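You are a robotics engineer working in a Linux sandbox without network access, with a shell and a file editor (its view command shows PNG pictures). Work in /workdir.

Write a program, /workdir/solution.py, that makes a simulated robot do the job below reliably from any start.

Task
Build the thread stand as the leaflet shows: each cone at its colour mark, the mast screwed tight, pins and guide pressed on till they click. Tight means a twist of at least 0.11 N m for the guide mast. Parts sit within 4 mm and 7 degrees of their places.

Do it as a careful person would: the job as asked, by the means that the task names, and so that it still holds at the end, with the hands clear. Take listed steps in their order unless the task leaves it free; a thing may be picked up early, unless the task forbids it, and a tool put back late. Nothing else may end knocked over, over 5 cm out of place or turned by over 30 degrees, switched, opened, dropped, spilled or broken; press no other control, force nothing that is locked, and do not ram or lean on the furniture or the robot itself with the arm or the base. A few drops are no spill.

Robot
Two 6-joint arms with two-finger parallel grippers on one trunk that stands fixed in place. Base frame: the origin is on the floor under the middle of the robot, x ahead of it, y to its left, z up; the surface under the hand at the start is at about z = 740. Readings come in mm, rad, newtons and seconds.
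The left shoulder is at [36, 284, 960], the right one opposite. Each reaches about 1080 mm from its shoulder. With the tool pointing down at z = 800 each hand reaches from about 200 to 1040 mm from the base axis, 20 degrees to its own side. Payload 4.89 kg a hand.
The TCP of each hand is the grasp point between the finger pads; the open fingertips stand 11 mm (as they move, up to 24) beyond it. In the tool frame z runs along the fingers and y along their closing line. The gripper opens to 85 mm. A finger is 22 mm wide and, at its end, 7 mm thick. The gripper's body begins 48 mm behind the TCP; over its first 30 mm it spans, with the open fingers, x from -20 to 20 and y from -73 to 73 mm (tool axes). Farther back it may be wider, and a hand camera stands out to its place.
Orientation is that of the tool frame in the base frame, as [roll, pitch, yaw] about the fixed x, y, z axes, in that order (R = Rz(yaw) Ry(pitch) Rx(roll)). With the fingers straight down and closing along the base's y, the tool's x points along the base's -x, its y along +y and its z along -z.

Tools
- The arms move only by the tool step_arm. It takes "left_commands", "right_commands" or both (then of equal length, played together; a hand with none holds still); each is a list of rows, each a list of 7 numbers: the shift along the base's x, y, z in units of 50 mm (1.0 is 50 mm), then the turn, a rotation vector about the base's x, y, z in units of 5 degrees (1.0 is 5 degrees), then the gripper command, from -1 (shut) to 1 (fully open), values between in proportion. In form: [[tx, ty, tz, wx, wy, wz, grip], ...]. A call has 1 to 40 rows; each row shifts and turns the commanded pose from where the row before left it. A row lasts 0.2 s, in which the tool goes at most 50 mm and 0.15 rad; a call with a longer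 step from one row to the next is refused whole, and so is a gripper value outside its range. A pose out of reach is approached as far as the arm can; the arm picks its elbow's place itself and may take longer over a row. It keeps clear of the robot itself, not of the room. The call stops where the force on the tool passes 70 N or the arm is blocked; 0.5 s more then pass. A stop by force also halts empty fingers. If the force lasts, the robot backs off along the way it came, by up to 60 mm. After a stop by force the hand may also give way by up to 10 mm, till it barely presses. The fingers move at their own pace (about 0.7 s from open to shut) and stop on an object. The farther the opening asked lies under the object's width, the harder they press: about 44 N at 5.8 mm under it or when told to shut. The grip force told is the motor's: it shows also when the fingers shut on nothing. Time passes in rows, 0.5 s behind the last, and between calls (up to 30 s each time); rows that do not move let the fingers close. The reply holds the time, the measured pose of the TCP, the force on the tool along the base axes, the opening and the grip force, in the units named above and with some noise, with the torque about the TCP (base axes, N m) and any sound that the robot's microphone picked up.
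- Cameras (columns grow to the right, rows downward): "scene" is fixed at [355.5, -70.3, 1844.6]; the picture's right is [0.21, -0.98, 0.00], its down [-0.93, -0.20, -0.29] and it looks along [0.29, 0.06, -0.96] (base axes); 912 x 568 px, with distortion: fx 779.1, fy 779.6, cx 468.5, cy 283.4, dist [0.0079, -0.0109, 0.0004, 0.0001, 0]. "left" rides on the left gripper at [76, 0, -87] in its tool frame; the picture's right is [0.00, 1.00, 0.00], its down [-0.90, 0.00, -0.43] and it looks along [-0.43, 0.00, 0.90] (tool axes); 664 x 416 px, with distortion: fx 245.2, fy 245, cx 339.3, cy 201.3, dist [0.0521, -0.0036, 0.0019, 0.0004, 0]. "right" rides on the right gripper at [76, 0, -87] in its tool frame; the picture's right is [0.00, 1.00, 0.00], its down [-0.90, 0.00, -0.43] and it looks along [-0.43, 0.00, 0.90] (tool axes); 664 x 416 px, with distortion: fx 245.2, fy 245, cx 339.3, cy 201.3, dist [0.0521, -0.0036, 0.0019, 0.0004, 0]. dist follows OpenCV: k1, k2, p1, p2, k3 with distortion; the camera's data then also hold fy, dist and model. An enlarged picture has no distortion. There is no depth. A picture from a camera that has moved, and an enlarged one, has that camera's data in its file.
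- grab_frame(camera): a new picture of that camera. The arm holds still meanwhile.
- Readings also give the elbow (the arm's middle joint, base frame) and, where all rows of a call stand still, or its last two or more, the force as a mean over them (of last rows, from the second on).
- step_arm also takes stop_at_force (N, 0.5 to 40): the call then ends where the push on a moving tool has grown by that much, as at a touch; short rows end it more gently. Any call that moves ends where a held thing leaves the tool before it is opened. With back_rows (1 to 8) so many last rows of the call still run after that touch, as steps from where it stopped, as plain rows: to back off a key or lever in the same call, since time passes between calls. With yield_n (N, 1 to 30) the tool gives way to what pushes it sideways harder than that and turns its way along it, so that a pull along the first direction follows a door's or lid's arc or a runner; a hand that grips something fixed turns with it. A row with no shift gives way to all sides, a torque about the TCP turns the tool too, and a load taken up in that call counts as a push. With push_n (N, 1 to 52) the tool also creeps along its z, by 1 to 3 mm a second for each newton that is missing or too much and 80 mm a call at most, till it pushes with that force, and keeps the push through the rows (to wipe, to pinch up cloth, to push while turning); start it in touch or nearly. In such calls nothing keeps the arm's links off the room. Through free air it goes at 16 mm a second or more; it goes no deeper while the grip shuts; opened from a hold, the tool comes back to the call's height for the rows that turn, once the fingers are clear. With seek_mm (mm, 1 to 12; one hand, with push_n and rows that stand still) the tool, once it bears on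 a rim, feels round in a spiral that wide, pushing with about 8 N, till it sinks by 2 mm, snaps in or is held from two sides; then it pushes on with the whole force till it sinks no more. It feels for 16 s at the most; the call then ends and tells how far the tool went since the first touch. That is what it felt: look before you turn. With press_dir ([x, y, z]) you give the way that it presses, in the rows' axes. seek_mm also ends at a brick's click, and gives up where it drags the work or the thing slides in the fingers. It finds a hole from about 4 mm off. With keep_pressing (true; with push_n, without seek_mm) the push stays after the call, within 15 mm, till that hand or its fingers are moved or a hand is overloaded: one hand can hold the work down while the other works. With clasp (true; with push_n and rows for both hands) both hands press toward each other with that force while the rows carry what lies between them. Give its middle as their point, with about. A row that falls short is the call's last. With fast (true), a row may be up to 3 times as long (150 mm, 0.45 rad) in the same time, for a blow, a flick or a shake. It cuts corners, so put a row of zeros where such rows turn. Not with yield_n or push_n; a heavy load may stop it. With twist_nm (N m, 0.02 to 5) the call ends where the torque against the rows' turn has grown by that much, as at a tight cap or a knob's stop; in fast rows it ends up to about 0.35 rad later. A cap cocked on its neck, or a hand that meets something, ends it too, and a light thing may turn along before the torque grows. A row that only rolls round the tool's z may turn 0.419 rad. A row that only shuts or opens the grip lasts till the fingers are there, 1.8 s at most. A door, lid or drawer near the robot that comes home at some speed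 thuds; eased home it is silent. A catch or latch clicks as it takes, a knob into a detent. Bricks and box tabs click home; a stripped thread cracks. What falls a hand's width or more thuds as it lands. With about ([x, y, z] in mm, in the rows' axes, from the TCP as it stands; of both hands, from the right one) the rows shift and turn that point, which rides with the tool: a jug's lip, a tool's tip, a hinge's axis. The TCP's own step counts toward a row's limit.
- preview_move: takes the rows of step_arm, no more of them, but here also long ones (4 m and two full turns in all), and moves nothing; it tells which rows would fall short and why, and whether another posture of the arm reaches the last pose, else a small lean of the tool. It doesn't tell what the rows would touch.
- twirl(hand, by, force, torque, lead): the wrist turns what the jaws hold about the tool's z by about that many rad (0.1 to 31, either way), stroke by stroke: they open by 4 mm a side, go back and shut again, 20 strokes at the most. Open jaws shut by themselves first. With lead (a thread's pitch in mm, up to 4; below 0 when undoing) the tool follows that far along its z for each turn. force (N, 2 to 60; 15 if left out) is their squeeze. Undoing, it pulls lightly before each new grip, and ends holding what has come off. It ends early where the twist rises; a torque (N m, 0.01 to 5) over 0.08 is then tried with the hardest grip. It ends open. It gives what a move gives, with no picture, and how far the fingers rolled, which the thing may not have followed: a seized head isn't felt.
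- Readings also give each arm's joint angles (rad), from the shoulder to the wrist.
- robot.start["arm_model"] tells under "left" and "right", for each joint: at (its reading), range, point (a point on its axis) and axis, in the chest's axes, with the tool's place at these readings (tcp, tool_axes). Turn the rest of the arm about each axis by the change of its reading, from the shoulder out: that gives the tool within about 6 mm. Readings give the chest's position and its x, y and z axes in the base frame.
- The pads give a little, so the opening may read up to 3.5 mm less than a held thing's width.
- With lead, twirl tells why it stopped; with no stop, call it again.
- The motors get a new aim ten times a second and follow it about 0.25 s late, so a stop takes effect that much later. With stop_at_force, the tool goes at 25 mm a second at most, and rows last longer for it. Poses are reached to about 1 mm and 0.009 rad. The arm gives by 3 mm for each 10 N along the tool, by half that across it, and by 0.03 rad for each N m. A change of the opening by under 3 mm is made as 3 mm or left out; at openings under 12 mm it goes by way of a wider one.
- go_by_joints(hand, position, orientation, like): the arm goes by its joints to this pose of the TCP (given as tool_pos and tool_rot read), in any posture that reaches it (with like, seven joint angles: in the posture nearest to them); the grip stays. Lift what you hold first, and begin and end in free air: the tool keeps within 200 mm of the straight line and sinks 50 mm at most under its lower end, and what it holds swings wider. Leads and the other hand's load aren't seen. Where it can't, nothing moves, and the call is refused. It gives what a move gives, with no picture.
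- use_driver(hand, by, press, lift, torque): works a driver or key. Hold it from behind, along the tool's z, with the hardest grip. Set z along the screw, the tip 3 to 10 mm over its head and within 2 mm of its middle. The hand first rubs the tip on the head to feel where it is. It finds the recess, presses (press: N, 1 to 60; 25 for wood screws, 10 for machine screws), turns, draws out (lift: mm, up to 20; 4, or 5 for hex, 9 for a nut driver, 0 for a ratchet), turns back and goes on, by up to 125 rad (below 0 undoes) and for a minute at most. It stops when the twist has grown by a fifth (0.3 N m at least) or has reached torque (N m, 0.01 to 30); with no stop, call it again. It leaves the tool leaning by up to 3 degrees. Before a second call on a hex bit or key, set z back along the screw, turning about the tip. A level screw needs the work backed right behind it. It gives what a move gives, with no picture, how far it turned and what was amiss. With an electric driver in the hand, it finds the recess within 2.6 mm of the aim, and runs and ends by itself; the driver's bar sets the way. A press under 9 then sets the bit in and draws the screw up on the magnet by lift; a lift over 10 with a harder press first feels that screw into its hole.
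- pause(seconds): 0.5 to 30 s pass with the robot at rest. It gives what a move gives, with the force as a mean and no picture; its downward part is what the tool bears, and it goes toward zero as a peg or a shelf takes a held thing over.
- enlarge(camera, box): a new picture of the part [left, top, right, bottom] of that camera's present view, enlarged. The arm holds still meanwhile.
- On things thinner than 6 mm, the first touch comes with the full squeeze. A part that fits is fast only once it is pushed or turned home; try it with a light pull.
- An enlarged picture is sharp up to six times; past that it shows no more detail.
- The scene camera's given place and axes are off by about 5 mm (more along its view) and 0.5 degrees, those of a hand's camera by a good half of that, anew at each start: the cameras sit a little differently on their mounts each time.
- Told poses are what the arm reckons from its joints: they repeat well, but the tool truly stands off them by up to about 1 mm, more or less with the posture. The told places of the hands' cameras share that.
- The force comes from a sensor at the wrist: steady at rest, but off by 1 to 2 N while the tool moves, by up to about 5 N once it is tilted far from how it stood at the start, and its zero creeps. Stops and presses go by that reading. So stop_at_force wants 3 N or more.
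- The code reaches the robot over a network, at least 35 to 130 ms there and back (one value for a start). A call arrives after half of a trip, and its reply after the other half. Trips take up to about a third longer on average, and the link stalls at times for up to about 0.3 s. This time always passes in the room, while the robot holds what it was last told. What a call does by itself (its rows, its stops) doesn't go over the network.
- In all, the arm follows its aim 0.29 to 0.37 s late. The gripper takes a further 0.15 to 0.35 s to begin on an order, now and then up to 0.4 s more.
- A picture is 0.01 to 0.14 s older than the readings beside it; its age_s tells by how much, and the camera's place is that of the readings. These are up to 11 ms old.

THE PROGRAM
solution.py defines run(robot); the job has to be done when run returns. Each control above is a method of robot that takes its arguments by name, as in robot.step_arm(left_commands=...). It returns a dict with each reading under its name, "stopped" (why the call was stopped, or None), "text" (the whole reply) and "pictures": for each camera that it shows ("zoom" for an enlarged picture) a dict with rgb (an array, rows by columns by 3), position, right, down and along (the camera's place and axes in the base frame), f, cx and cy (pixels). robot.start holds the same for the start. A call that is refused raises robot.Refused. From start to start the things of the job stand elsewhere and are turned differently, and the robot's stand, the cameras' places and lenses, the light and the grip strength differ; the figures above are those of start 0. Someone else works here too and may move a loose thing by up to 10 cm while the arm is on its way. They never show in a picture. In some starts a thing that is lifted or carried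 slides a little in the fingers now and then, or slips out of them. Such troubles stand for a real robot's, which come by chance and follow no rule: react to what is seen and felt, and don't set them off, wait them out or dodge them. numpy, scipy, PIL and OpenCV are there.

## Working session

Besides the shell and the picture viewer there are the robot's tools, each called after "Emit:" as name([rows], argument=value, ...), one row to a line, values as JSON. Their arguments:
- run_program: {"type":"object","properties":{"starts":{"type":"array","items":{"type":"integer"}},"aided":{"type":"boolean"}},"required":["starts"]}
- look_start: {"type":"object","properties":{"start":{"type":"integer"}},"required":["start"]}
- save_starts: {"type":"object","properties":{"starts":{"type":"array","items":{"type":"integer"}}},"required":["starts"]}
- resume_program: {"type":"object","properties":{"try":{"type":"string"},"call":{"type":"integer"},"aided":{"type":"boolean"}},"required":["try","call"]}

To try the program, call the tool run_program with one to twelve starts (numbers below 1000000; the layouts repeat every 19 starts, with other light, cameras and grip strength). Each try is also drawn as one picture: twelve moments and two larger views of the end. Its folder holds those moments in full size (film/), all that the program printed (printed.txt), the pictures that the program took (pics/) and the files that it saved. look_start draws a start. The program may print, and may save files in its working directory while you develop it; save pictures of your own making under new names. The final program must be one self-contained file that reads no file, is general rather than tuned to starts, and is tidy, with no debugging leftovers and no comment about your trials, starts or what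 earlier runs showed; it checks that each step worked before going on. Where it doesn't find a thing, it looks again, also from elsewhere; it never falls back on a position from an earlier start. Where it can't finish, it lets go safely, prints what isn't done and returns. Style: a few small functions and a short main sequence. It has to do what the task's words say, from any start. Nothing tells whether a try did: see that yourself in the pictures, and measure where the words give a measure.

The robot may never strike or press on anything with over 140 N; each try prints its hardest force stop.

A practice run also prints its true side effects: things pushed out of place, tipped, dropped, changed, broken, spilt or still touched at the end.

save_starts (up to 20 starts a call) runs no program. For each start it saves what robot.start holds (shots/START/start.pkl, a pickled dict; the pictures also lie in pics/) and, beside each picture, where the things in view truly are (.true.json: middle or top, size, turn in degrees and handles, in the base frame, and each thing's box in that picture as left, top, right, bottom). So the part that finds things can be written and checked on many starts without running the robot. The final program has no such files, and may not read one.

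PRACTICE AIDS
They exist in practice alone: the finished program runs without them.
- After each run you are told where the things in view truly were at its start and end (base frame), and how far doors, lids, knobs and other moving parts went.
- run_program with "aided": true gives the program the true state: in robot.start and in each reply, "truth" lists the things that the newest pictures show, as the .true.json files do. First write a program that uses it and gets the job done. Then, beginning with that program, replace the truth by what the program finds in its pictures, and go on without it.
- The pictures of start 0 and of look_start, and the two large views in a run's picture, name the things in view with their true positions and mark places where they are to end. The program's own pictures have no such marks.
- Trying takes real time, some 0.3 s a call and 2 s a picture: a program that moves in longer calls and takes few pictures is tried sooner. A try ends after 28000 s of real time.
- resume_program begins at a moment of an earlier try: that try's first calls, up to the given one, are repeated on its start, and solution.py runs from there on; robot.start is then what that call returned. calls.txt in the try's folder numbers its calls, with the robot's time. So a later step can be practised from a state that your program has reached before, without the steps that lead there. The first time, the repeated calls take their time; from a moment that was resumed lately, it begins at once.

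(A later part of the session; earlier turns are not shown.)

```bash
cd /workdir; cat dev/p3_job.py | tail -n +421
```

```text
        poses[:, :3] = spot - rotation(poses).apply(UP * fingertip(0))
        room = np.min([arm.room(poses + np.r_[shift, 0, 0, 0], bench.blocks(arm, thing), opening)
                       for shift, opening in ((0 * UP, 0), (way, 0), (90 * UP, PARTS[thing.kind].wide))], 0)
        merits = np.where(room < 1, -200, np.minimum(room, 10)) - costs - 30 * abs(share - 0.5)
        options.append((merits.max(), arm, poses[merits.argmax()].copy()))
    merit, arm, pose = max(options, key=lambda option: option[0])
    if merit < -150 or thing.top > thing.floor + 60:
        if thing.astray:
            bench.rule_out(thing)
        raise Trouble(f"no arm can get at the {thing.kind}")
    return arm, pose, way


def drag_clear(bench, thing):
    """Draws a low part that the jaws cannot get round toward the open."""
    arm, pose, way = best_drag(bench, thing)
    arm.jaws = PARTS[thing.kind].wide
    bench.travel(arm, raised(pose, 90))
    seen = inspect(arm, thing)
    log("drag", arm.side, pose, way, seen.middle - thing.middle, round(seen.score, 2))  #DBG
    if seen.score < 0.3:
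        return bench.rule_out(thing)
    arm.grip(0)
    arm.follow([raised(pose + np.r_[seen.middle - thing.middle, 0, 0, 0], 45)], step=10, stop_at_force=8)
    arm.shift(UP * -55, step=2, stop_at_force=5)
    arm.shift(UP * -2)
    log("   touch", arm.place - pose[:3], arm.reading("ft_force"))  #DBG
    arm.shift(way, step=3, stop_at_force=20)
    log("   dragged", arm.place - pose[:3], arm.reading("ft_force"))  #DBG
    arm.shift(UP * 60, step=15)
    bench.correct(thing, replace(seen, place=seen.place + way * (0.5 if seen.lying else 1)))


def choose(bench, site, near):
    """The loose part to take next: one that has gone astray, else the next in the rack, else a plain one near by."""
    things = bench.loose(site.home.kind, site.home.colour)
    return min(things, default=None, key=lambda thing: (
        not thing.astray, thing not in bench.things,
        thing in bench.things and apart(thing.place, near) - 300 * thing.score))


def come_over(bench, site):
    """Brings a hand over a part for the site, going after it if it has been moved; returns arm, grasp and part."""
    kind, near = site.home.kind, bench.plate.place
    for yaw in (0, 35, -35, 0, 35, -35):
        if "rack" in bench.missing():
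            bench.survey(yaw)
            continue
        if kind in bench.missing() or not choose(bench, site, near):
            bench.search(kind, yaw)
        thing = choose(bench, site, near)
        if not thing:
            if yaw < 0:
                break
            continue
        grasp = best_grasp(bench, thing, site)
        if not grasp:
            drag_clear(bench, thing)
            continue
        arm, pose, point = grasp
        arm.jaws = PARTS[kind].wide
        bench.travel(arm, hovering(thing, pose))
        bench.notice(arm.look())
        bench.last_seen, near, heading = thing.middle, thing.place, thing.yaw
        for thing in [other for other in bench.loose(kind, site.home.colour) if apart(other.place, near) < 15][:1]:
            seen = inspect(arm, thing)
            swing = wrapped(seen.yaw - heading) * (kind == "guide" or seen.sideways)
            log("seen", seen.place, seen.place - near, round(swing, 1), round(seen.score, 2))  #DBG
            if seen.score < 0.3:
                bench.rule_out(thing)
                continue
            same = seen.lying == thing.lying and apart(seen.place, near) < 7 and abs(swing) < 15
            bench.correct(thing, seen)
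            if thing.sideways and not thing.askew:  # it is propped up if it overlaps something or never looks the same
                thing.askew = bench.gaps(thing, 0 * UP, 5).min() < 0.5 * thing.radius or yaw < 0 and not same
                same = same and not thing.askew
            pose = grasps(seen, point, pose[4], [pose[3] + swing])[0]
            if same and arm.room(pose, bench.blocks(arm, seen))[0] > 1:
                return arm, pose, seen
    raise Trouble(f"the {site.home.colour or 'next'} {kind} is not to be found")


def pick(bench, site):
    """Takes a part for the site and lifts it; returns the arm that holds it."""
    arm, pose, thing = come_over(bench, site)
    if thing.astray:
        bench.rule_out(thing)  # should it not come up, the search goes on elsewhere first
    above = raised(pose, arm.place[2] - pose[2])
    arm.follow([above, pose], step=8, stop_at_force=8)
    seen = fit([arm.zoom(thing)], thing, [1.2, 1.2, 0, 0, 0, 0])
    log("low", arm.pose - pose, seen.place - thing.place, round(seen.score, 2))  #DBG
    if abs(arm.place - pose[:3]).max() > 3 or seen.score < 0.25 and not thing.astray:
        raise Trouble(f"the {thing.kind} is not between the jaws")
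    arm.grip(PARTS[thing.kind].shut)
    arm.load = seen
    arm.held.place[1] = 0
    arm.shift(UP * 30, step=10)
    arm.shift(UP * 25)
    check_hold(arm)
    bench.forget(seen)
    bench.mistaken = []
    return arm


def measure_load(arm, height_known=False):
    """Measures where the held thing sits in the jaws: as it was taken, swung a little, or slid down."""
    check_hold(arm)
    part, load, scale, axes = PARTS[arm.held.kind], arm.load, np.ones(3), turn(arm.pose[3])
    if load.kind == "pad":
        load.rot = load.rot * turn((load.rot.inv() * arm.rot * DOWN).as_euler("ZYX", degrees=True)[0])
        scale[1] = (arm.jaws + 2) / 51

    def fitted(start, slide, swing):
        return fit(views, start, [1.5, 0.8, slide, 0.4, swing, 2 * (load.kind == "guide")], axes, part.heights[0], scale)

    views = [arm.zoom(load, 16)]
    rough = fitted(load, min(load.length / 10 + 3, 8), 2)
    if load.kind in ("pin", "mast"):
        views.append(arm.zoom(rough.lower(40), 6))
    fits = [fitted(load, 0.1, 0.7), fitted(load, 0.1, 2)]
    if abs(rough.place[2] - load.place[2]) > 2 and not height_known:
        fits.append(fitted(rough, 4, 2))
    seen = max(fits, key=lambda seen: seen.score)
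    log("held", *[f"{axes.inv().apply(f.place - load.place)}{axes.inv().apply((f.rot * load.rot.inv()).as_rotvec(degrees=True))} {f.score:.2f} |" for f in (rough, seen)], "FAR" * (seen is fits[-1] and len(fits) > 2))  #DBG
    if seen.score > 0.25:
        arm.load = seen


def aim(arm, place):
    """Brings the held thing's underside to the place, as closely as the arm can be set."""
    for _ in range(3):
        miss = place - arm.load.place
        if np.hypot(*miss[:2]) < 0.6 and abs(miss[2]) < 1.5:
            return
        arm.shift(miss)


def tap(arm, site, offset):
    """Lowers the held part gently at this offset from the socket, as long as it sinks; returns whether it went in."""
    aim(arm, site.entry + turn(arm.pose[3]).apply([*offset, 3]))
    log("   aimed", turn(arm.pose[3]).inv().apply(arm.load.place - site.entry))  #DBG
    for least in (0.8, 1.8, 2.8):
        arm.shift(UP * (site.entry[2] - 5 - arm.load.place[2]), step=1, stop_at_force=3 if arm.held.kind == "pad" else 6)
        log("tap", offset, turn(arm.pose[3]).inv().apply(arm.load.place - site.entry), arm.reading("ft_force"))  #DBG
        check_hold(arm)
        load = arm.load
        depth = site.entry[2] - load.place[2]
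        if depth > (1.4 if load.kind == "mast" else 2.8):
            return True
        if depth < least:
            break
    load.place[2] = np.clip(load.place[2], site.entry[2] - 2, site.entry[2])
    arm.load = load
    arm.shift(UP * 4)
    return False


def enter(bench, arm, site):
    """Starts the held part into or onto its socket: it aims by eye, and taps round that aim if the part is stopped."""
    for count in (1, 5, len(TAPS)):
        merit, *yaws = best_approach(bench, arm, arm.held, site)
        if merit < -50:
            raise Trouble(f"the {arm.held.kind} has to be taken another way")
        bench.travel(arm, peeking(arm.held, site, yaws)[0])
        bench.last_seen = arm.place
        arm.idle_force = arm.reading("ft_force")[2]
        socket = site.socket.upper(25)
        socket = fit([arm.zoom(socket, 10)], socket, [2.5 if socket.kind == "pin" else 0.8] * 2 + [0] * 4)
        log("socket", socket.place - site.socket.place, round(socket.score, 2))  #DBG
        if socket.score > 0.4:
            site.socket = replace(site.socket, place=socket.place)
        measure_load(arm, height_known=count == 5)
        if arm.held.kind == "guide":
            yaws = [best_approach(bench, arm, arm.held, site)[1]]
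        arm.follow([carrying(arm.held, site.entry + UP * height, yaws)[0] for height in (18, 3)])
        if any(tap(arm, site, offset) for offset in TAPS[:count]):
            return
        arm.shift(UP * 15)
    raise Trouble(f"the {arm.held.kind} does not go on")


def ease(arm):
    """Takes the push off the held thing."""
    for _ in range(5):
        if abs(arm.push) > 2.5:
            arm.shift(UP * 0.35 * arm.push, step=5)
            log("   ease", arm.push, arm.place[2])  #DBG


def is_fast(arm):
    """Whether the held thing stays where it is under a light pull."""
    height = arm.place[2]
    fast = bool(arm.shift(UP * 4, step=0.5, stop_at_force=3.5))
    log("pull", fast, arm.place[2] - height, arm.push)  #DBG
    arm.shift(UP * (height - arm.place[2]))
    return fast


def press(arm, force):
    """Presses straight down and eases off again; returns whether something clicked."""
    arm.play(np.zeros((8, 6)), push_n=force, press_dir=[0, 0, -1])
    log("press", arm.place, arm.reply.get("heard"), arm.reading("ft_force"))  #DBG
    clicked = "snap" in str(arm.reply.get("heard"))
    ease(arm)
    return clicked


def press_top(arm, site, seen):
    """Presses a pin or the guide home with the shut fingertips."""
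    start, opening = arm.pose, arm.jaws
    arm.grip(0)
    arm.idle_force = arm.reading("ft_force")[2]
    tip = arm.rot.apply([min(start[4], 9) / 2, 0, fingertip(0)])
    arm.shift(seen.at(UP * (seen.length + 10)) - tip - arm.place, step=10, stop_at_force=6)
    touched = arm.shift(UP * -16, step=2, stop_at_force=6)
    log("top", arm.place + tip - site.home.at(UP * seen.length), arm.push)  #DBG
    home = touched and (press(arm, 48) or abs(arm.place[2] + tip[2] - site.top) < 2.5)
    log("top", arm.place + tip - site.home.at(UP * seen.length), home)  #DBG
    arm.follow([raised(arm.pose, 15), start])
    arm.grip(opening)
    if not home:
        raise Trouble(f"the {site.home.kind} does not click home")
    return arm


def slide_down(arm, site):
    """Takes a ring down its pin, ending on the hole's axis even if the pin leans."""
    if arm.held.kind == "pad":
        arm.grip(44.2)
    goal = np.r_[site.home.place[:2], site.release]
    for _ in range(3):
        if arm.load.place[2] > goal[2] + 1.5:
            arm.shift(goal - arm.load.place, step=5, stop_at_force=7)
            log("slid", arm.load.place - goal, arm.reading("ft_force"), arm.reading("opening"), (arm.reply["stopped"] or "")[:20])  #DBG


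def catch_thread(arm):
    for _ in range(4):
        about = (arm.load.place - arm.place).tolist()
        arm.play([[0, 0, 0, 0, 0, -7.5]] * 8, push_n=6, press_dir=[0, 0, -1], about=about)
        log("catch", arm.load.place, arm.push)  #DBG
        ease(arm)
        if is_fast(arm):
            return
    raise Trouble("the mast does not catch its thread")


def let_go(arm, top):
    """Opens the jaws and raises the fingers over the height top."""
    arm.grip(PARTS[arm.held.kind].wide)
    arm.held = None
    arm.shift(UP * max(10, top + 42 - arm.place[2]), step=25)


def tighten(bench, site):
    """Takes the mast from straight above and turns it till it resists with well over the twist asked for."""
    mast = replace(site.home, place=site.home.place + UP * 4)
    poses = {arm: grasps(mast, UP * 154, 0, [0])[0] for arm in bench.arms}
    arm = min(bench.arms, key=lambda arm: (
        apart(arm.base, mast.place) + 500 * (not arm.links(poses[arm][None])[1][0]) + 100 * (arm.place[0] < 450)))
    arm.jaws = 40
    bench.travel(arm, grasps(mast, UP * 154, 16, [0])[0] + [0, 0, 70, 0, 0, 0])
    seen = fit([arm.zoom(mast)], mast, [0.3, 0.3, 1.5, 0.5, 0.5, 0])
    log("mast", arm.side, seen.place - mast.place, seen.rot.as_rotvec(degrees=True), round(seen.score, 2))  #DBG
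    arm.follow([grasps(seen, UP * 154, 16, [0])[0], grasps(seen, UP * 154, 0, [0])[0]], step=10)
    tight = 0
    for _ in range(8):
        arm.reply = arm.robot.twirl(hand=arm.side, by=10, force=30, torque=0.16, lead=1.25)
        log("twirl", arm.pose, arm.reply["stopped"], arm.reply.get("fingers rolled"), arm.reading("wrist_torque"))  #DBG
        tight = tight + 1 if "twist" in (arm.reply["stopped"] or "") else 0
        if tight == 2:
            break
    arm.grip(40)
    arm.follow([grasps(seen, UP * 154, 0, [0])[0], raised(grasps(seen, UP * 154, 16, [0])[0], 70)], step=25)
    if tight < 2:
        raise Trouble("the mast does not come tight")
    return arm


def visit(bench, site, yaw):
    """Brings an empty hand over the site, with about this yaw, and returns its arm."""
    poses = np.array([[*site.home.place[:2], site.top + 45, yaw + off, tilt, 0]
                      for off in (0, -30, 30, -60, 60) for tilt in TILTS[1:]])
    for arm in sorted(bench.arms, key=bench.resting):
        clear = poses[arm.room(poses, bench.blocks(arm), 70) > 10]
        if len(clear):
            arm.jaws = 70
            bench.travel(arm, clear[0])
            return arm
    raise Trouble(f"no arm gets over the {site.home.kind}")


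def sight(arm, site):
    """The part as the hand's camera sees it at or near its home, or None if it does not show there."""
    home, kind = site.home, site.home.kind
    home, lean = (home.upper(80), 1.2) if kind == "pin" else (home, 0)
    rise = 5 if kind in ("pin", "mast", "guide") and not site.fast else 1.5
    seen = fit([arm.zoom(home, 14)], home, [1.5, 1.5, rise, lean, lean, 2 * (kind == "guide")])
    points, colours = {"pad": (ring([12, 20], 8), FELT), "holder": (ring([14, 17], 2), GREY),
                       "cone": (ring([17], 99), COLOURS.get(home.colour))}.get(kind, (None, None))
    share = np.mean(arm.look().paint_at(seen.at(points)) & colours > 0) if colours else 1
    log("CONFIRM", kind, seen.place - site.home.place, (seen.rot * site.home.rot.inv()).as_rotvec(degrees=True), round(seen.score, 2), round(share, 2))  #DBG
    return seen if seen.score > (0.27 if colours else 0.37) and share > 0.45 else None


def put_on(bench, arm, site):
    """Takes the held part to its site and leaves it there. If it leaves the jaws sooner, it may be there too."""
    try:
        enter(bench, arm, site)
        if site.home.kind in ("pin", "guide"):
            site.fast = press(arm, 32)
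        elif site.home.kind == "mast":
            catch_thread(arm)
        else:
            slide_down(arm, site)
        let_go(arm, site.top)
    finally:
        if not arm.held:
            bench.fitted.append(site.home)


def secure(bench, arm, site):
    """Makes the part fast if it is on its socket, and checks how it sits."""
    kind, seen = site.home.kind, sight(arm, site)
    if not seen:
        arm = visit(bench, site, -40 if arm.pose[3] > 0 else 40)
        seen = sight(arm, site)
    if not seen:
        bench.fitted.remove(site.home)
        site.fast = False
        raise Trouble(f"the {kind} is not at its place")
    if kind in ("pin", "mast", "guide") and not site.fast:
        arm = tighten(bench, site) if kind == "mast" else press_top(arm, site, seen)
        site.fast = True
        seen = sight(arm, site)
    if not seen or abs(seen.middle - site.home.middle).max() > 3.8 or (seen.rot * site.home.rot.inv()).magnitude() > 0.12:
        raise Trouble(f"the {kind} does not sit right")


def resting_poses(arm, place, side):
    """The poses that leave the held thing at the place: standing if it is held for that, on edge so that it tips
    the right way up if it is upside down, else lying handily, with the pose that then takes it again."""
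    load, top = arm.load, arm.held.rot.apply(UP)
    if top[2] < -0.5:
        return carrying(arm.held, place, [0])
    if load.kind in ("dish", "guide") and top[0] > 0.55:
        pose = np.r_[place, 100 * side, -68, 0]
        return [raised(pose, -rotation(pose).apply(arm.held.skin)[:, 2].min())]
    rest = laid(load, place, 110 * side)
    held, yaw = replace(arm.held, rot=arm.held.rot * rest.rot.inv()), wrapped(arm.pose[3] + rest.yaw - load.yaw)
    point, tilt, yaws, _ = next(holds(rest))
    return [carrying(held, rest.place, [yaw])[0], grasps(rest, point, tilt, [min(yaws, key=abs)])[0]]


def set_down(bench, arm):
    """Leaves the held thing on a free spot of the table."""
    arm.shift(UP * np.clip(900 - arm.load.place[2], 0, 120), step=10, stop_at_force=15)
    middle, blocks, options = bench.plate.place, bench.blocks(arm), []
    shifts = np.pad(grid(range(-170, 151, 32), range(-512, 513, 32), [0]), ((0, 0), (0, 3)))
    free = clearance(middle + shifts[:, None, :3], 0, blocks) - arm.held.radius
    for side in (arm.sign, -arm.sign):
        poses = resting_poses(arm, middle, side)
        checks = [(raised(pose, height), not index) for index, pose in enumerate(poses) for height in (15, 60, 110)]
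        checks += [(raised(pose, 180), True) for pose in np.linspace(np.r_[poses[0][:3], arm.pose[3:]], poses[0], 4)]
        room = np.min([arm.room(pose + shifts, blocks, PARTS[arm.held.kind].wide, loaded) for pose, loaded in checks], 0)
        merits = 10 * np.minimum(room, 35) + 4 * np.minimum(free, 50)
        merits -= np.linalg.norm(middle + shifts[:, :3] - arm.load.middle, axis=1)
        merits += RANDOM.uniform(0, 30 * bench.setbacks, len(merits)) + 50 * (side == arm.sign)
        options.append((merits.max(), poses[0] + shifts[merits.argmax()]))
    bench.travel(arm, raised(max(options, key=lambda option: option[0])[1], 25))
    put_down(bench, arm, 35)


def put_down(bench, arm, depth):
    """Lowers the held thing till it touches, and leaves it there."""
    arm.idle_force = arm.reading("ft_force")[2]
    arm.shift(UP * -depth, step=2, stop_at_force=4)
    ease(arm)
    load = arm.load
    log("set", load.kind, load.place, load.rot.apply(UP), arm.pose)  #DBG
    let_go(arm, load.top)
    spot = bench.last_seen = np.r_[load.middle[:2], TABLE_Z]
    if not load.lying:
        bench.things.append(replace(load, place=spot, rot=turn(load.yaw), askew=False))
    elif load.inverted or load.kind not in ("dish", "guide"):
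        bench.things.append(laid(replace(load, askew=False), spot, load.yaw))


def clear_hands(bench, opening):
    """Empties the hands and raises them."""
    for arm in bench.arms:
        if arm.held:
            set_down(bench, arm)
        elif arm.place[2] < 940:
            arm.grip(max(arm.jaws, opening))
            arm.shift(UP * (950 - arm.place[2]), step=25)


def install(bench, site):
    """Fits one part. After a mishap it goes on from what it then finds, for ten minutes or till one keeps coming."""
    troubles, levelled, end = [], False, bench.time + 600
    for attempt in range(14):
        bench.setbacks = len(troubles)
        try:
            if attempt:
                clear_hands(bench, PARTS[site.home.kind].wide)
                bench.follow_plate([site.socket, site.home])
            if site.home in bench.fitted:
                arm = visit(bench, site, 30 * (attempt % 3 - 1))
            else:
                arm = pick(bench, site)
                if arm.load.lying or arm.load.askew and not levelled:
                    levelled = True
                    continue  # it is first set down straight on the table
                put_on(bench, arm, site)
            return secure(bench, arm, site)
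        except Trouble as trouble:
            log("TROUBLE", trouble)  #DBG
            troubles.append(str(trouble))
            if troubles[-4:] == troubles[-1:] * 4 or bench.time > end:
                raise
    raise Trouble(f"the {site.home.kind} cannot be fitted")


def retire(bench):
    """Lets go of what a hand still holds, and takes the arms back."""
    for arm in bench.arms:
        with suppress(Trouble):
            if arm.held:
                set_down(bench, arm)
        if arm.held:
            put_down(bench, arm, min(arm.load.place[2] - TABLE_Z + 5, 78))
        with suppress(Trouble):
            bench.park(arm)


STEPS = [*product(["pin", "dish", "pad", "holder"], range(3)), ("mast", 1), *product(["cone"], range(3)), ("guide", 1)]


def prepare(bench):
    bench.find_plate()
    for yaw in (0, 35, -35):
        if bench.missing():
            bench.survey(yaw)
    bench.mapped = True
    for arm in bench.arms[::-1]:
        bench.calibrate(arm)
    log("marks", bench.marks, bench.plate.place)  #DBG


def run(robot):
    bench, steps = Bench(robot), list(STEPS)
    log_start(bench)  #DBG
    try:
        prepare(bench)
        while steps:
            log("==", steps[0])  #DBG
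            install(bench, site_of(bench, *steps[0]))
            steps.pop(0)
    except (Trouble, robot.Refused) as trouble:
        print(f"Stopped: {trouble}. Not done: " + ", ".join(kind for kind, _ in steps))
    retire(bench)
    log_end()  #DBG
```

```bash
cd /workdir; cat dev/p2_move.py
```

```text
# ---------------------------------------------------------------- moving

DOWN = Rotation.from_euler("y", 180, degrees=True)
HAND_CAMERA = np.array([76, 0, -87])


def rotation(poses):
    return Rotation.from_euler("ZYX", np.asarray(poses)[..., 3:] * [1, -1, 1], degrees=True) * DOWN


def raised(poses, height):
    return np.asarray(poses, float) + [0, 0, height, 0, 0, 0]


def waypoints(start, corners, step, swing):
    """The poses along straight legs, at most step mm and swing degrees apart; each corner comes twice."""
    poses = [start]
    for corner in corners:
        change = corner - poses[-1]
        if abs(change).max() > 1e-6:
            count = int(np.ceil(max(np.linalg.norm(change[:3]) / step, abs(change[3:]).sum() / swing)))
            poses += list(np.linspace(poses[-1], corner, count + 1)[len(poses) == 1:])
    return np.array(poses)


def hand_balls(opening):
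    """Balls (x, y, z, radius) that fill the hand, in the tool's axes."""
    tip, half = fingertip(opening), opening / 2
    groups = [(grid([-6, 6], [-half - 4, half + 4], [tip - 6, tip - 18, tip - 30]), 6.5),
              (grid([0], [-half - 16, half + 16], [tip - 50]), 16),
              (grid([0], [-half - 10, -20, 20, half + 10], [-68]), 21), (grid([0], [-22, 22], [-92]), 23),
              (grid([0], [0], [-132, -180]), 41), (grid([81], [0], [-99]), 22),
              (grid([48], [0], [-115]), 17), (grid([-42], [-12, 12], [-95, -112]), 16)]
    return np.array([[*point, radius] for points, radius in groups for point in points])


def clearance(centres, radii, blocks):
    """For each row of balls, the least gap to the blocks and (fingers aside) to the table."""
    x, y, yaw, length, width, radius, top = np.float32(blocks).T
    cos, sin = np.cos(np.radians(yaw)), np.sin(np.radians(yaw))
    dx, dy, above = (np.float32(centres[..., i, None]) - middle for i, middle in enumerate((x, y, top)))
    beside = np.hypot(np.maximum(abs(dx * cos + dy * sin) - length, 0),
                      np.maximum(abs(dy * cos - dx * sin) - width, 0)) - radius
    gaps = np.where((beside > 0) & (above > 0), np.hypot(beside, above), np.maximum(beside, above)).min(-1)
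    return (np.where(np.greater(radii, 10), np.minimum(gaps, centres[..., 2] - TABLE_Z), gaps) - radii).min(-1)


class Arm:
    """One arm with its hand and camera. held is the thing in its jaws, in the tool's axes."""

    def __init__(self, robot, side):
        self.robot, self.side, self.sign = robot, side, 1 if side == "left" else -1
        self.reply, self.mount, self.held = robot.start, np.zeros(9), None
        self.base = np.add(robot.start["chest position"], robot.start["arm_model"][side]["point"][0])
        self.jaws, self.idle_force = 85.0, 0.0

    def reading(self, name):
        return np.array(self.reply[f"{self.side}_{name}"])

    @property
    def rot(self):
        return Rotation.from_euler("xyz", self.reading("tool_rot"))

    @property
    def place(self):
        return self.reading("tool_pos") + self.mount[6:]

    @property
    def pose(self):
        yaw, pitch, roll = (self.rot * DOWN).as_euler("ZYX", degrees=True)
        joints = np.degrees(self.reading("joint angles"))
        wound = self.sign * (joints[6] - joints[0])
        return np.r_[self.place, wound + wrapped(yaw - wound), -pitch, roll]

    @property
    def push(self):
        """How hard the hand presses down, in newtons."""
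        return self.reading("ft_force")[2] - self.idle_force

    @property
    def load(self):
        """The held thing in the base frame."""
        return replace(self.held, place=self.place + self.rot.apply(self.held.place), rot=self.rot * self.held.rot)

    @load.setter
    def load(self, thing):
        self.held = Thing(thing.kind, self.rot.inv().apply(thing.place - self.place), self.rot.inv() * thing.rot,
                          colour=thing.colour, askew=thing.askew)

    def links(self, poses):
        """Points along the wrist and the forearm at these poses, and whether each pose is within reach."""
        along = rotation(poses).apply(UP)
        wrist = poses[:, :3] - 242 * along
        away = (wrist - self.base)[:, :2] @ [1, 1j]
        pan = np.angle(away) + self.sign * np.arcsin(134 / np.maximum(abs(away), 134))
        out = np.c_[np.cos(pan), np.sin(pan), 0 * pan]
        across = np.cross(UP, out)
        onward = np.cross(along, across)
        knee = wrist - 100 * onward / np.linalg.norm(onward, axis=1, keepdims=True)
        forearm = knee + self.sign * 134 * across
        stretch = ((forearm - self.base) * out).sum(1) + 1j * (forearm - self.base)[:, 2]
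        cosine = (425 ** 2 + abs(stretch) ** 2 - 392 ** 2) / (850 * abs(stretch))
        rise = np.angle(stretch) + np.arccos(np.clip(cosine, -1, 1))
        elbow = self.base + 425 * (np.cos(rise)[:, None] * out + np.sin(rise)[:, None] * UP)
        reached = (abs(stretch) < 809) & (abs(stretch) > 230) & (abs(poses[:, 3] - np.degrees(pan)) < 167)
        points = [wrist, knee, (knee + forearm) / 2, *np.linspace(forearm, elbow, 5)]
        return np.stack(points, 1), reached

    def room(self, poses, blocks, opening=None, loaded=False):
        """The least gap between the arm (with its load, if loaded) and the blocks at each pose; -100 out of reach."""
        poses = np.atleast_2d(poses)
        balls = hand_balls(self.jaws if opening is None else opening)
        if loaded and self.held:
            balls = np.r_[balls, np.pad(self.held.skin, ((0, 0), (0, 1)), constant_values=2)]
        links, reached = self.links(poses)
        hand = poses[:, None, :3] + balls[:, :3] @ rotation(poses).as_matrix().transpose(0, 2, 1)
        gaps = np.full(len(poses), -100.0)
        gaps[reached] = clearance(np.hstack([hand, links])[reached], np.r_[balls[:, 3], [54] * links.shape[1]], blocks)
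        return gaps

    def play(self, steps, **options):
        """Runs steps (shift in mm, turn in degrees) and returns how many were left when the call stopped, and why."""
        rows = [[*(step[:3] / 50), *(step[3:] / 5), self.jaws / 42.5 - 1] for step in np.array(steps, float)]
        if drop_hook(self, rows, options): return self.reply["stopped"]  #DBG
        self.reply = self.robot.step_arm(**{self.side + "_commands": np.array(rows).tolist()}, **options)
        log_reply(self, steps, options)  #DBG
        return self.reply["stopped"]

    def follow(self, corners, step=45, **options):
        """Goes through these poses; returns why it stopped short, if it did."""
        poses = waypoints(self.pose, corners, step, 8)
        turns = rotation(poses)
        steps = np.c_[np.diff(poses[:, :3], axis=0), (turns[1:] * turns[:-1].inv()).as_rotvec(degrees=True)] \
            if len(poses) > 1 else []
        for first in range(0, len(steps), 40):
            if self.play(steps[first:first + 40], **options):
                return self.reply["stopped"]

    def shift(self, by, step=45, **options):
        count = max(1, int(np.ceil(np.linalg.norm(by) / step)))
        return self.play([[*(np.array(by) / count), 0, 0, 0]] * count, **options)

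    def grip(self, opening):
        self.jaws = opening
        self.play(np.zeros((3, 6)))

    def view(self, picture):
        return View(picture, self.place, self.rot, float(self.reading("opening")), self.mount)

    def look(self):
        return self.view(self.robot.grab_frame(camera=self.side)["pictures"][self.side])

    def zoom(self, thing, margin=8):
        """An enlarged view of the thing's outline and a margin (mm) round it."""
        start = self.robot.start
        then = Rotation.from_euler("xyz", start[self.side + "_tool_rot"])
        lens = View(start["pictures"][self.side], None, None, None, self.mount * ([1] * 6 + [0] * 3))
        points = around(thing.at(outline(thing, self.place + self.rot.apply(HAND_CAMERA))[0]), margin)
        pixels = lens.pixels(start[self.side + "_tool_pos"] + (then * self.rot.inv()).apply(points - self.place))
        low, high = np.clip([pixels.min(0), pixels.max(0)], 0, lens.size)
        size = lens.size * np.clip(((high - low) / lens.size).max(), 1 / 6, 1)
        corner = np.clip((low + high - size) / 2, 0, lens.size - size)
        reply = self.robot.enlarge(camera=self.side, box=np.int32(np.r_[corner, corner + size]).tolist())
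        log_truth(reply, thing) if thing.shown[1] > 900 else None  #DBG
        return self.view(reply["pictures"]["zoom"])
```

```bash
cd /workdir; ls runs | tail -15; ls runs/032_start407; sed -n 225,300p runs/032_start407/calls.txt | cut -c1-260; cat dev/build.py; cat dev/p0_log.py
```

```text
030_start333
031_start330
031_start331
031_start332
031_start333
032_start400
032_start401
032_start402
032_start403
032_start404
032_start405
032_start406
032_start407
032_start408
032_start409
calls.txt
film
film.png
pics
printed.txt
solution.py
225 329.6 s step_arm
226 329.7 s enlarge
227 329.9 s enlarge
228 331.5 s step_arm
229 332.3 s step_arm
230 335.2 s step_arm
231 337.0 s step_arm
232 340.1 s step_arm
233 341.9 s step_arm
234 343.4 s step_arm
235 343.4 s enlarge
236 343.6 s grab_frame
237 347.8 s step_arm
238 347.9 s grab_frame
239 348.0 s enlarge
240 351.7 s step_arm
241 351.7 s enlarge
242 354.9 s step_arm
243 357.1 s step_arm
244 357.9 s step_arm
245 359.6 s step_arm
246 361.5 s step_arm
247 364.8 s step_arm
248 364.9 s grab_frame
249 365.0 s enlarge
250 365.2 s enlarge
251 365.4 s enlarge
252 368.6 s step_arm
253 368.6 s grab_frame
254 368.8 s enlarge
255 372.5 s step_arm
256 372.5 s enlarge
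257 375.5 s step_arm
258 376.6 s step_arm
259 377.5 s step_arm
260 379.3 s step_arm
261 381.2 s step_arm
262 384.2 s step_arm
263 384.3 s grab_frame
264 384.4 s enlarge
265 384.6 s enlarge
266 384.8 s enlarge
267 388.0 s step_arm
268 388.1 s grab_frame
269 388.2 s enlarge
270 391.9 s step_arm
271 392.0 s enlarge
272 394.4 s step_arm
273 395.9 s step_arm
274 396.7 s step_arm
275 398.4 s step_arm
276 400.2 s step_arm
277 404.1 s step_arm
278 404.2 s grab_frame
279 404.4 s enlarge
280 404.5 s enlarge
281 404.7 s enlarge
282 408.8 s step_arm
283 408.9 s grab_frame
284 409.0 s enlarge
285 413.5 s step_arm
286 413.6 s enlarge
287 416.1 s step_arm
288 417.5 s step_arm
289 418.3 s step_arm
290 420.9 s step_arm
import sys,re
s=''.join(open(f'/workdir/dev/{p}.py').read() for p in ('p1_see','p0_log','p2_move','p3_job'))
if 'final' in sys.argv:
    s=re.sub(r'\n\n# DBG-BEGIN.*?# DBG-END\n','',s,flags=re.S); s=''.join(l for l in s.splitlines(True) if '#DBG' not in l)
for a in sys.argv[1:]:
    if a.endswith('.py'): s+='\n\n'+open(a).read()
open('/workdir/solution.py','w').write(s)


# DBG-BEGIN
import time as _time
np.set_printoptions(suppress=True, precision=1, linewidth=200, floatmode="fixed")
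_L = {"f": None, "bench": None, "notes": []}
def _fmt(a):
    import re
    return re.sub(r"np\.float\d\d|array|, dtype=\w+", "", " ".join(str(x) for x in a)).replace("  ", " ").replace("[ ", "[")
def log_start(bench):
    _L["f"] = open("log.txt", "w"); _L["bench"] = bench
def log(*a):
    t = max(arm.reply["time_s"] for arm in _L["bench"].arms) if _L["bench"] else 0
    line = f"{t:6.1f} " + _fmt(a)
    if _L["f"]: _L["f"].write(line + "\n"); _L["f"].flush()
    else: print(line)
    if isinstance(a[0], str) and a[0] == "TROUBLE": _L["notes"].append(line)
def log_reply(arm, steps, options):
    r = arm.reply
    if r.get("heard") or (r["stopped"] and "stop_at_force" not in options):
        log("   reply", arm.side, r.get("heard"), r["stopped"], arm.pose, arm.reading("ft_force"), arm.reading("opening"), arm.reading("grip_force"))
_NAMES = {"pin": "spool pin", "dish": "spool dish", "pad": "felt pad", "holder": "cone holder", "cone": "thread cone", "mast": "guide mast", "guide": "thread guide"}
def log_truth(reply, thing):
    import os
    c = [t for t in reply.get("truth") or [] if _NAMES.get(thing.kind, "?") in t["name"]]
    if c:
        mid = thing.middle
        t = min(c, key=lambda t: np.linalg.norm(t["centre"] - mid))
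        log("   truth", thing.kind, t["centre"] - mid + _L["bench"].arms[0].mount[6:], "tilt", t["tilt"], "yaw", t["yaw"])
def log_fit(views, thing, fitted, scale):
    import pickle
    if thing.kind == "mark" or "fy" in views[0].picture: return
    _L["n"] = n = _L.get("n", 0) + 1
    _L.setdefault("fits", []).append(dict(n=n, t=max(arm.reply["time_s"] for arm in _L["bench"].arms), scale=scale,
        views=[(v.picture["position"], v.picture["f"], v.picture["cx"], v.picture["cy"], v.place, v.axes, v.tool_place, v.tool_rot.as_quat(), v.opening) for v in views],
        things=[(t.kind, t.place.copy(), t.rot.as_quat(), t.score, t.shown) for t in (thing, fitted)]))
    pickle.dump(_L["fits"], open("fits.pkl", "wb"))
def drop_hook(arm, rows, options):
    """practice only: opens the jaws part way along a carry"""
    d = _L.get("drop")
    while d and sum(t.kind == d[0][0] for t in _L["bench"].fitted) >= COUNTS[d[0][0]]: d.pop(0)
    if not d or not arm.held or options or len(rows) < 3 or np.abs(np.array(rows)[:, :2]).sum() < 1.0 or arm.held.kind != d[0][0]: return None
    if sum(t.kind == d[0][0] for t in _L["bench"].fitted) < d[0][2] or arm.load.lying or arm.pose[4] > 33: return None
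    k = max(1, min(len(rows) - 1, int(len(rows) * d.pop(0)[1])))
    g = (PARTS[arm.held.kind].width + 14) / 42.5 - 1
    rows = [r[:6] + [r[6] if i < k - 1 else g] for i, r in enumerate(rows[:k + 3])]
    arm.reply = arm.robot.step_arm(**{arm.side + "_commands": np.array(rows).tolist()})
    log("DROPPED", arm.held.kind, arm.load.place, arm.reply.get("heard"))
    arm.reply["stopped"] = "left the tool"
    return True
def log_end():
    log("END cpu", round(_time.process_time()))
    print("\n".join(_L["notes"][:8]))
# DBG-END
```

```bash
cd /workdir; head -50 dev/x9.py; echo -----; head -40 dev/x8.py; echo ----; cat dev/ed.py; grep -n "def fingertip" -A8 dev/p1_see.py; grep -n '"pad"' dev/p1_see.py
```

```text
def run(robot):
    bench = Bench(robot); log_start(bench)
    rg = np.random.default_rng(int(abs(robot.start["left_tool_pos"][0]) * 10))
    prepare(bench)
    PARTS["holder"].seat = 0; PARTS["cone"].seat = 0.5
    def topple(site):
        arm = pick(bench, site); held = arm.held; L = held.length
        edges = [(bench.plate.at([-55, y, 0]), 0) for y in (-130, -47, 47, 130)] + [(bench.plate.at([92, y, 0]), 180) for y in (-120, -47, 47, 120)]
        edges += [(bench.plate.at([x, s * 140, 0]), -90 * s) for x in (-35, 40, 75) for s in (-1, 1)]
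        for rack in bench.loose("rack"): edges += [(rack.at([x, 35 * s, 0]), rack.yaw - 90 * s) for x in (-80, 0) for s in (-1, 1)]
        if held.kind == "mast": edges += [(leaf.at([0, y, 0]), leaf.yaw) for leaf in bench.loose("leaflet") for y in range(-150, 151, 30)]
        for _ in range(400):
            edge, inward = edges[rg.integers(len(edges))]; heading = inward + rg.uniform(-45, 45)
            foot = edge - turn(heading).apply([rg.uniform(0.5, 0.85) * L, 0, 0]) + UP * (held.radius * 0.6 + 2)
            if foot[0] < bench.plate.place[0] - 150: continue
            sign = rg.choice([-1, 1])
            pose = carrying(held, foot, [0])[0]; pose[4] += sign * (40 if held.kind == "cone" else 25)
            top = rotation(pose).apply(held.rot.apply(UP)); pose[3] = wrapped(heading - np.degrees(np.arctan2(top[1], top[0])))
            pose[:3] = foot - rotation(pose).apply(held.place)
            if min(arm.room(raised(pose, h), bench.blocks(arm), PARTS[held.kind].wide)[0] for h in (0, 30, 60, 120)) > 8 and clearance(foot[None, None], 0, bench.blocks(arm))[0] > held.radius + 4:
                bench.travel(arm, raised(pose, 60)); arm.shift(UP * -60, step=10, stop_at_force=6)
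                log("DROPPED topple", held.kind, foot, round(heading)); bench.last_seen = arm.place; let_go(arm, 850); return
        set_down(bench, arm)
    for kind, station in [("pin", 0), ("pin", 1), ("pin", 2), ("holder", 1), ("mast", 1), ("cone", 1)]:
        site = site_of(bench, kind, station); log("==", (kind, station))
        try:
            try:
                if kind != "holder" and (kind, station) != ("pin", 0): topple(site)
            except Trouble as t:
                log("harness", t); clear_hands(bench, 70)
            install(bench, site)
        except Trouble as t:
            log("TROUBLE", "GAVE UP", t)
            try: clear_hands(bench, 70)
            except Trouble: break
    retire(bench); log_end()
-----
def run(robot):
    bench = Bench(robot); log_start(bench)
    prepare(bench)
    for k in range(3): install(bench, site_of(bench, "pin", k))
    part = PARTS["pad"]; bench.search = lambda *a: None
    def note(arm): return (round(float(arm.reading("opening")), 1), round(float(arm.reading("grip_force")), 1))
    for n in range(15):
        part.shut = [39, 37, 39, 38][n % 4]; part.width = part.shut + 1.5
        site = site_of(bench, "pad", n % 3)
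        try:
            arm = pick(bench, site); a = note(arm)
            enter(bench, arm, site)
            log("PAD", part.shut, a, note(arm), round(site.entry[2] - arm.load.place[2], 1), arm.reading("ft_force"))
            if n >= 12:
                slide_down(arm, site); let_go(arm, site.top); bench.fitted.append(site.home); sight(arm, site)
            else:
                arm.shift(UP * 15, step=5); check_hold(arm); set_down(bench, arm)
        except Trouble as t:
            log("PAD", part.shut, "TROUBLE", t)
            try: clear_hands(bench, 70)
            except Trouble: break
    retire(bench); log_end()
----
class Ed:
    def __init__(s,f): s.f=f; s.s=open(f).read()
    def rep(s,a,b):
        assert s.s.count(a)==1,(s.s.count(a),a); s.s=s.s.replace(a,b)
    def fn(s,name,new):
        a=s.s.index(f'\ndef {name}(')+1; b=s.s.find('\n\n\n',a)
        s.s=s.s[:a]+new.strip('\n')+(s.s[b:] if b>0 else '\n') if new else s.s[:a]+s.s[b+3:]
    def meth(s,name,new):
        a=s.s.index(f'\n    def {name}(')+1; b=min(x for x in (s.s.find('\n\n    def ',a),s.s.find('\n\n    @',a),s.s.find('\n\n\n',a),len(s.s)) if x>0)
        s.s=s.s[:a]+new.strip('\n')+s.s[b:]
    def save(s): open(s.f,'w').write(s.s)
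256:def fingertip(opening):
257-    """How far the fingertips stand beyond the TCP."""
258-    return np.interp(opening, [0, 30, 50, 60, 70, 85], [24, 23.8, 21.3, 19.1, 16.5, 11.3])
259-
260-
261-class View:
262-    """A hand camera's picture. mount corrects the camera's told pose: its shift and turn, then the arm's shift."""
263-
264-    def __init__(self, picture, tool_place, tool_rot, opening, mount):
172:    "pad": ([(grid([0], [16], [8]), FELT), (ring([12, 17, 22], 8), FELT), (ring([31, 36], 4), TABLE)], [], []),
223:    "pad": ([(0, 0, 7.2, 25.2, 0), (0, 0, 0.8, 25.2, 1), (0, 0, 0.8, 6.9, -1), (0, 0, 7.2, 6.9, 0)], []),
241:    "dish": [(0, 0, 0, 0, 29, 10)], "pad": [(0, 0, 0, 0, 26, 8)], "holder": [(0, 0, 0, 0, 22, 40)],
344:        flat = [thing for thing in known if thing.kind in ("dish", "pad") and thing.kind != kind]
510:    if thing.kind in ("dish", "pad") and max(seen.score for seen in fits) < 0.62:
```

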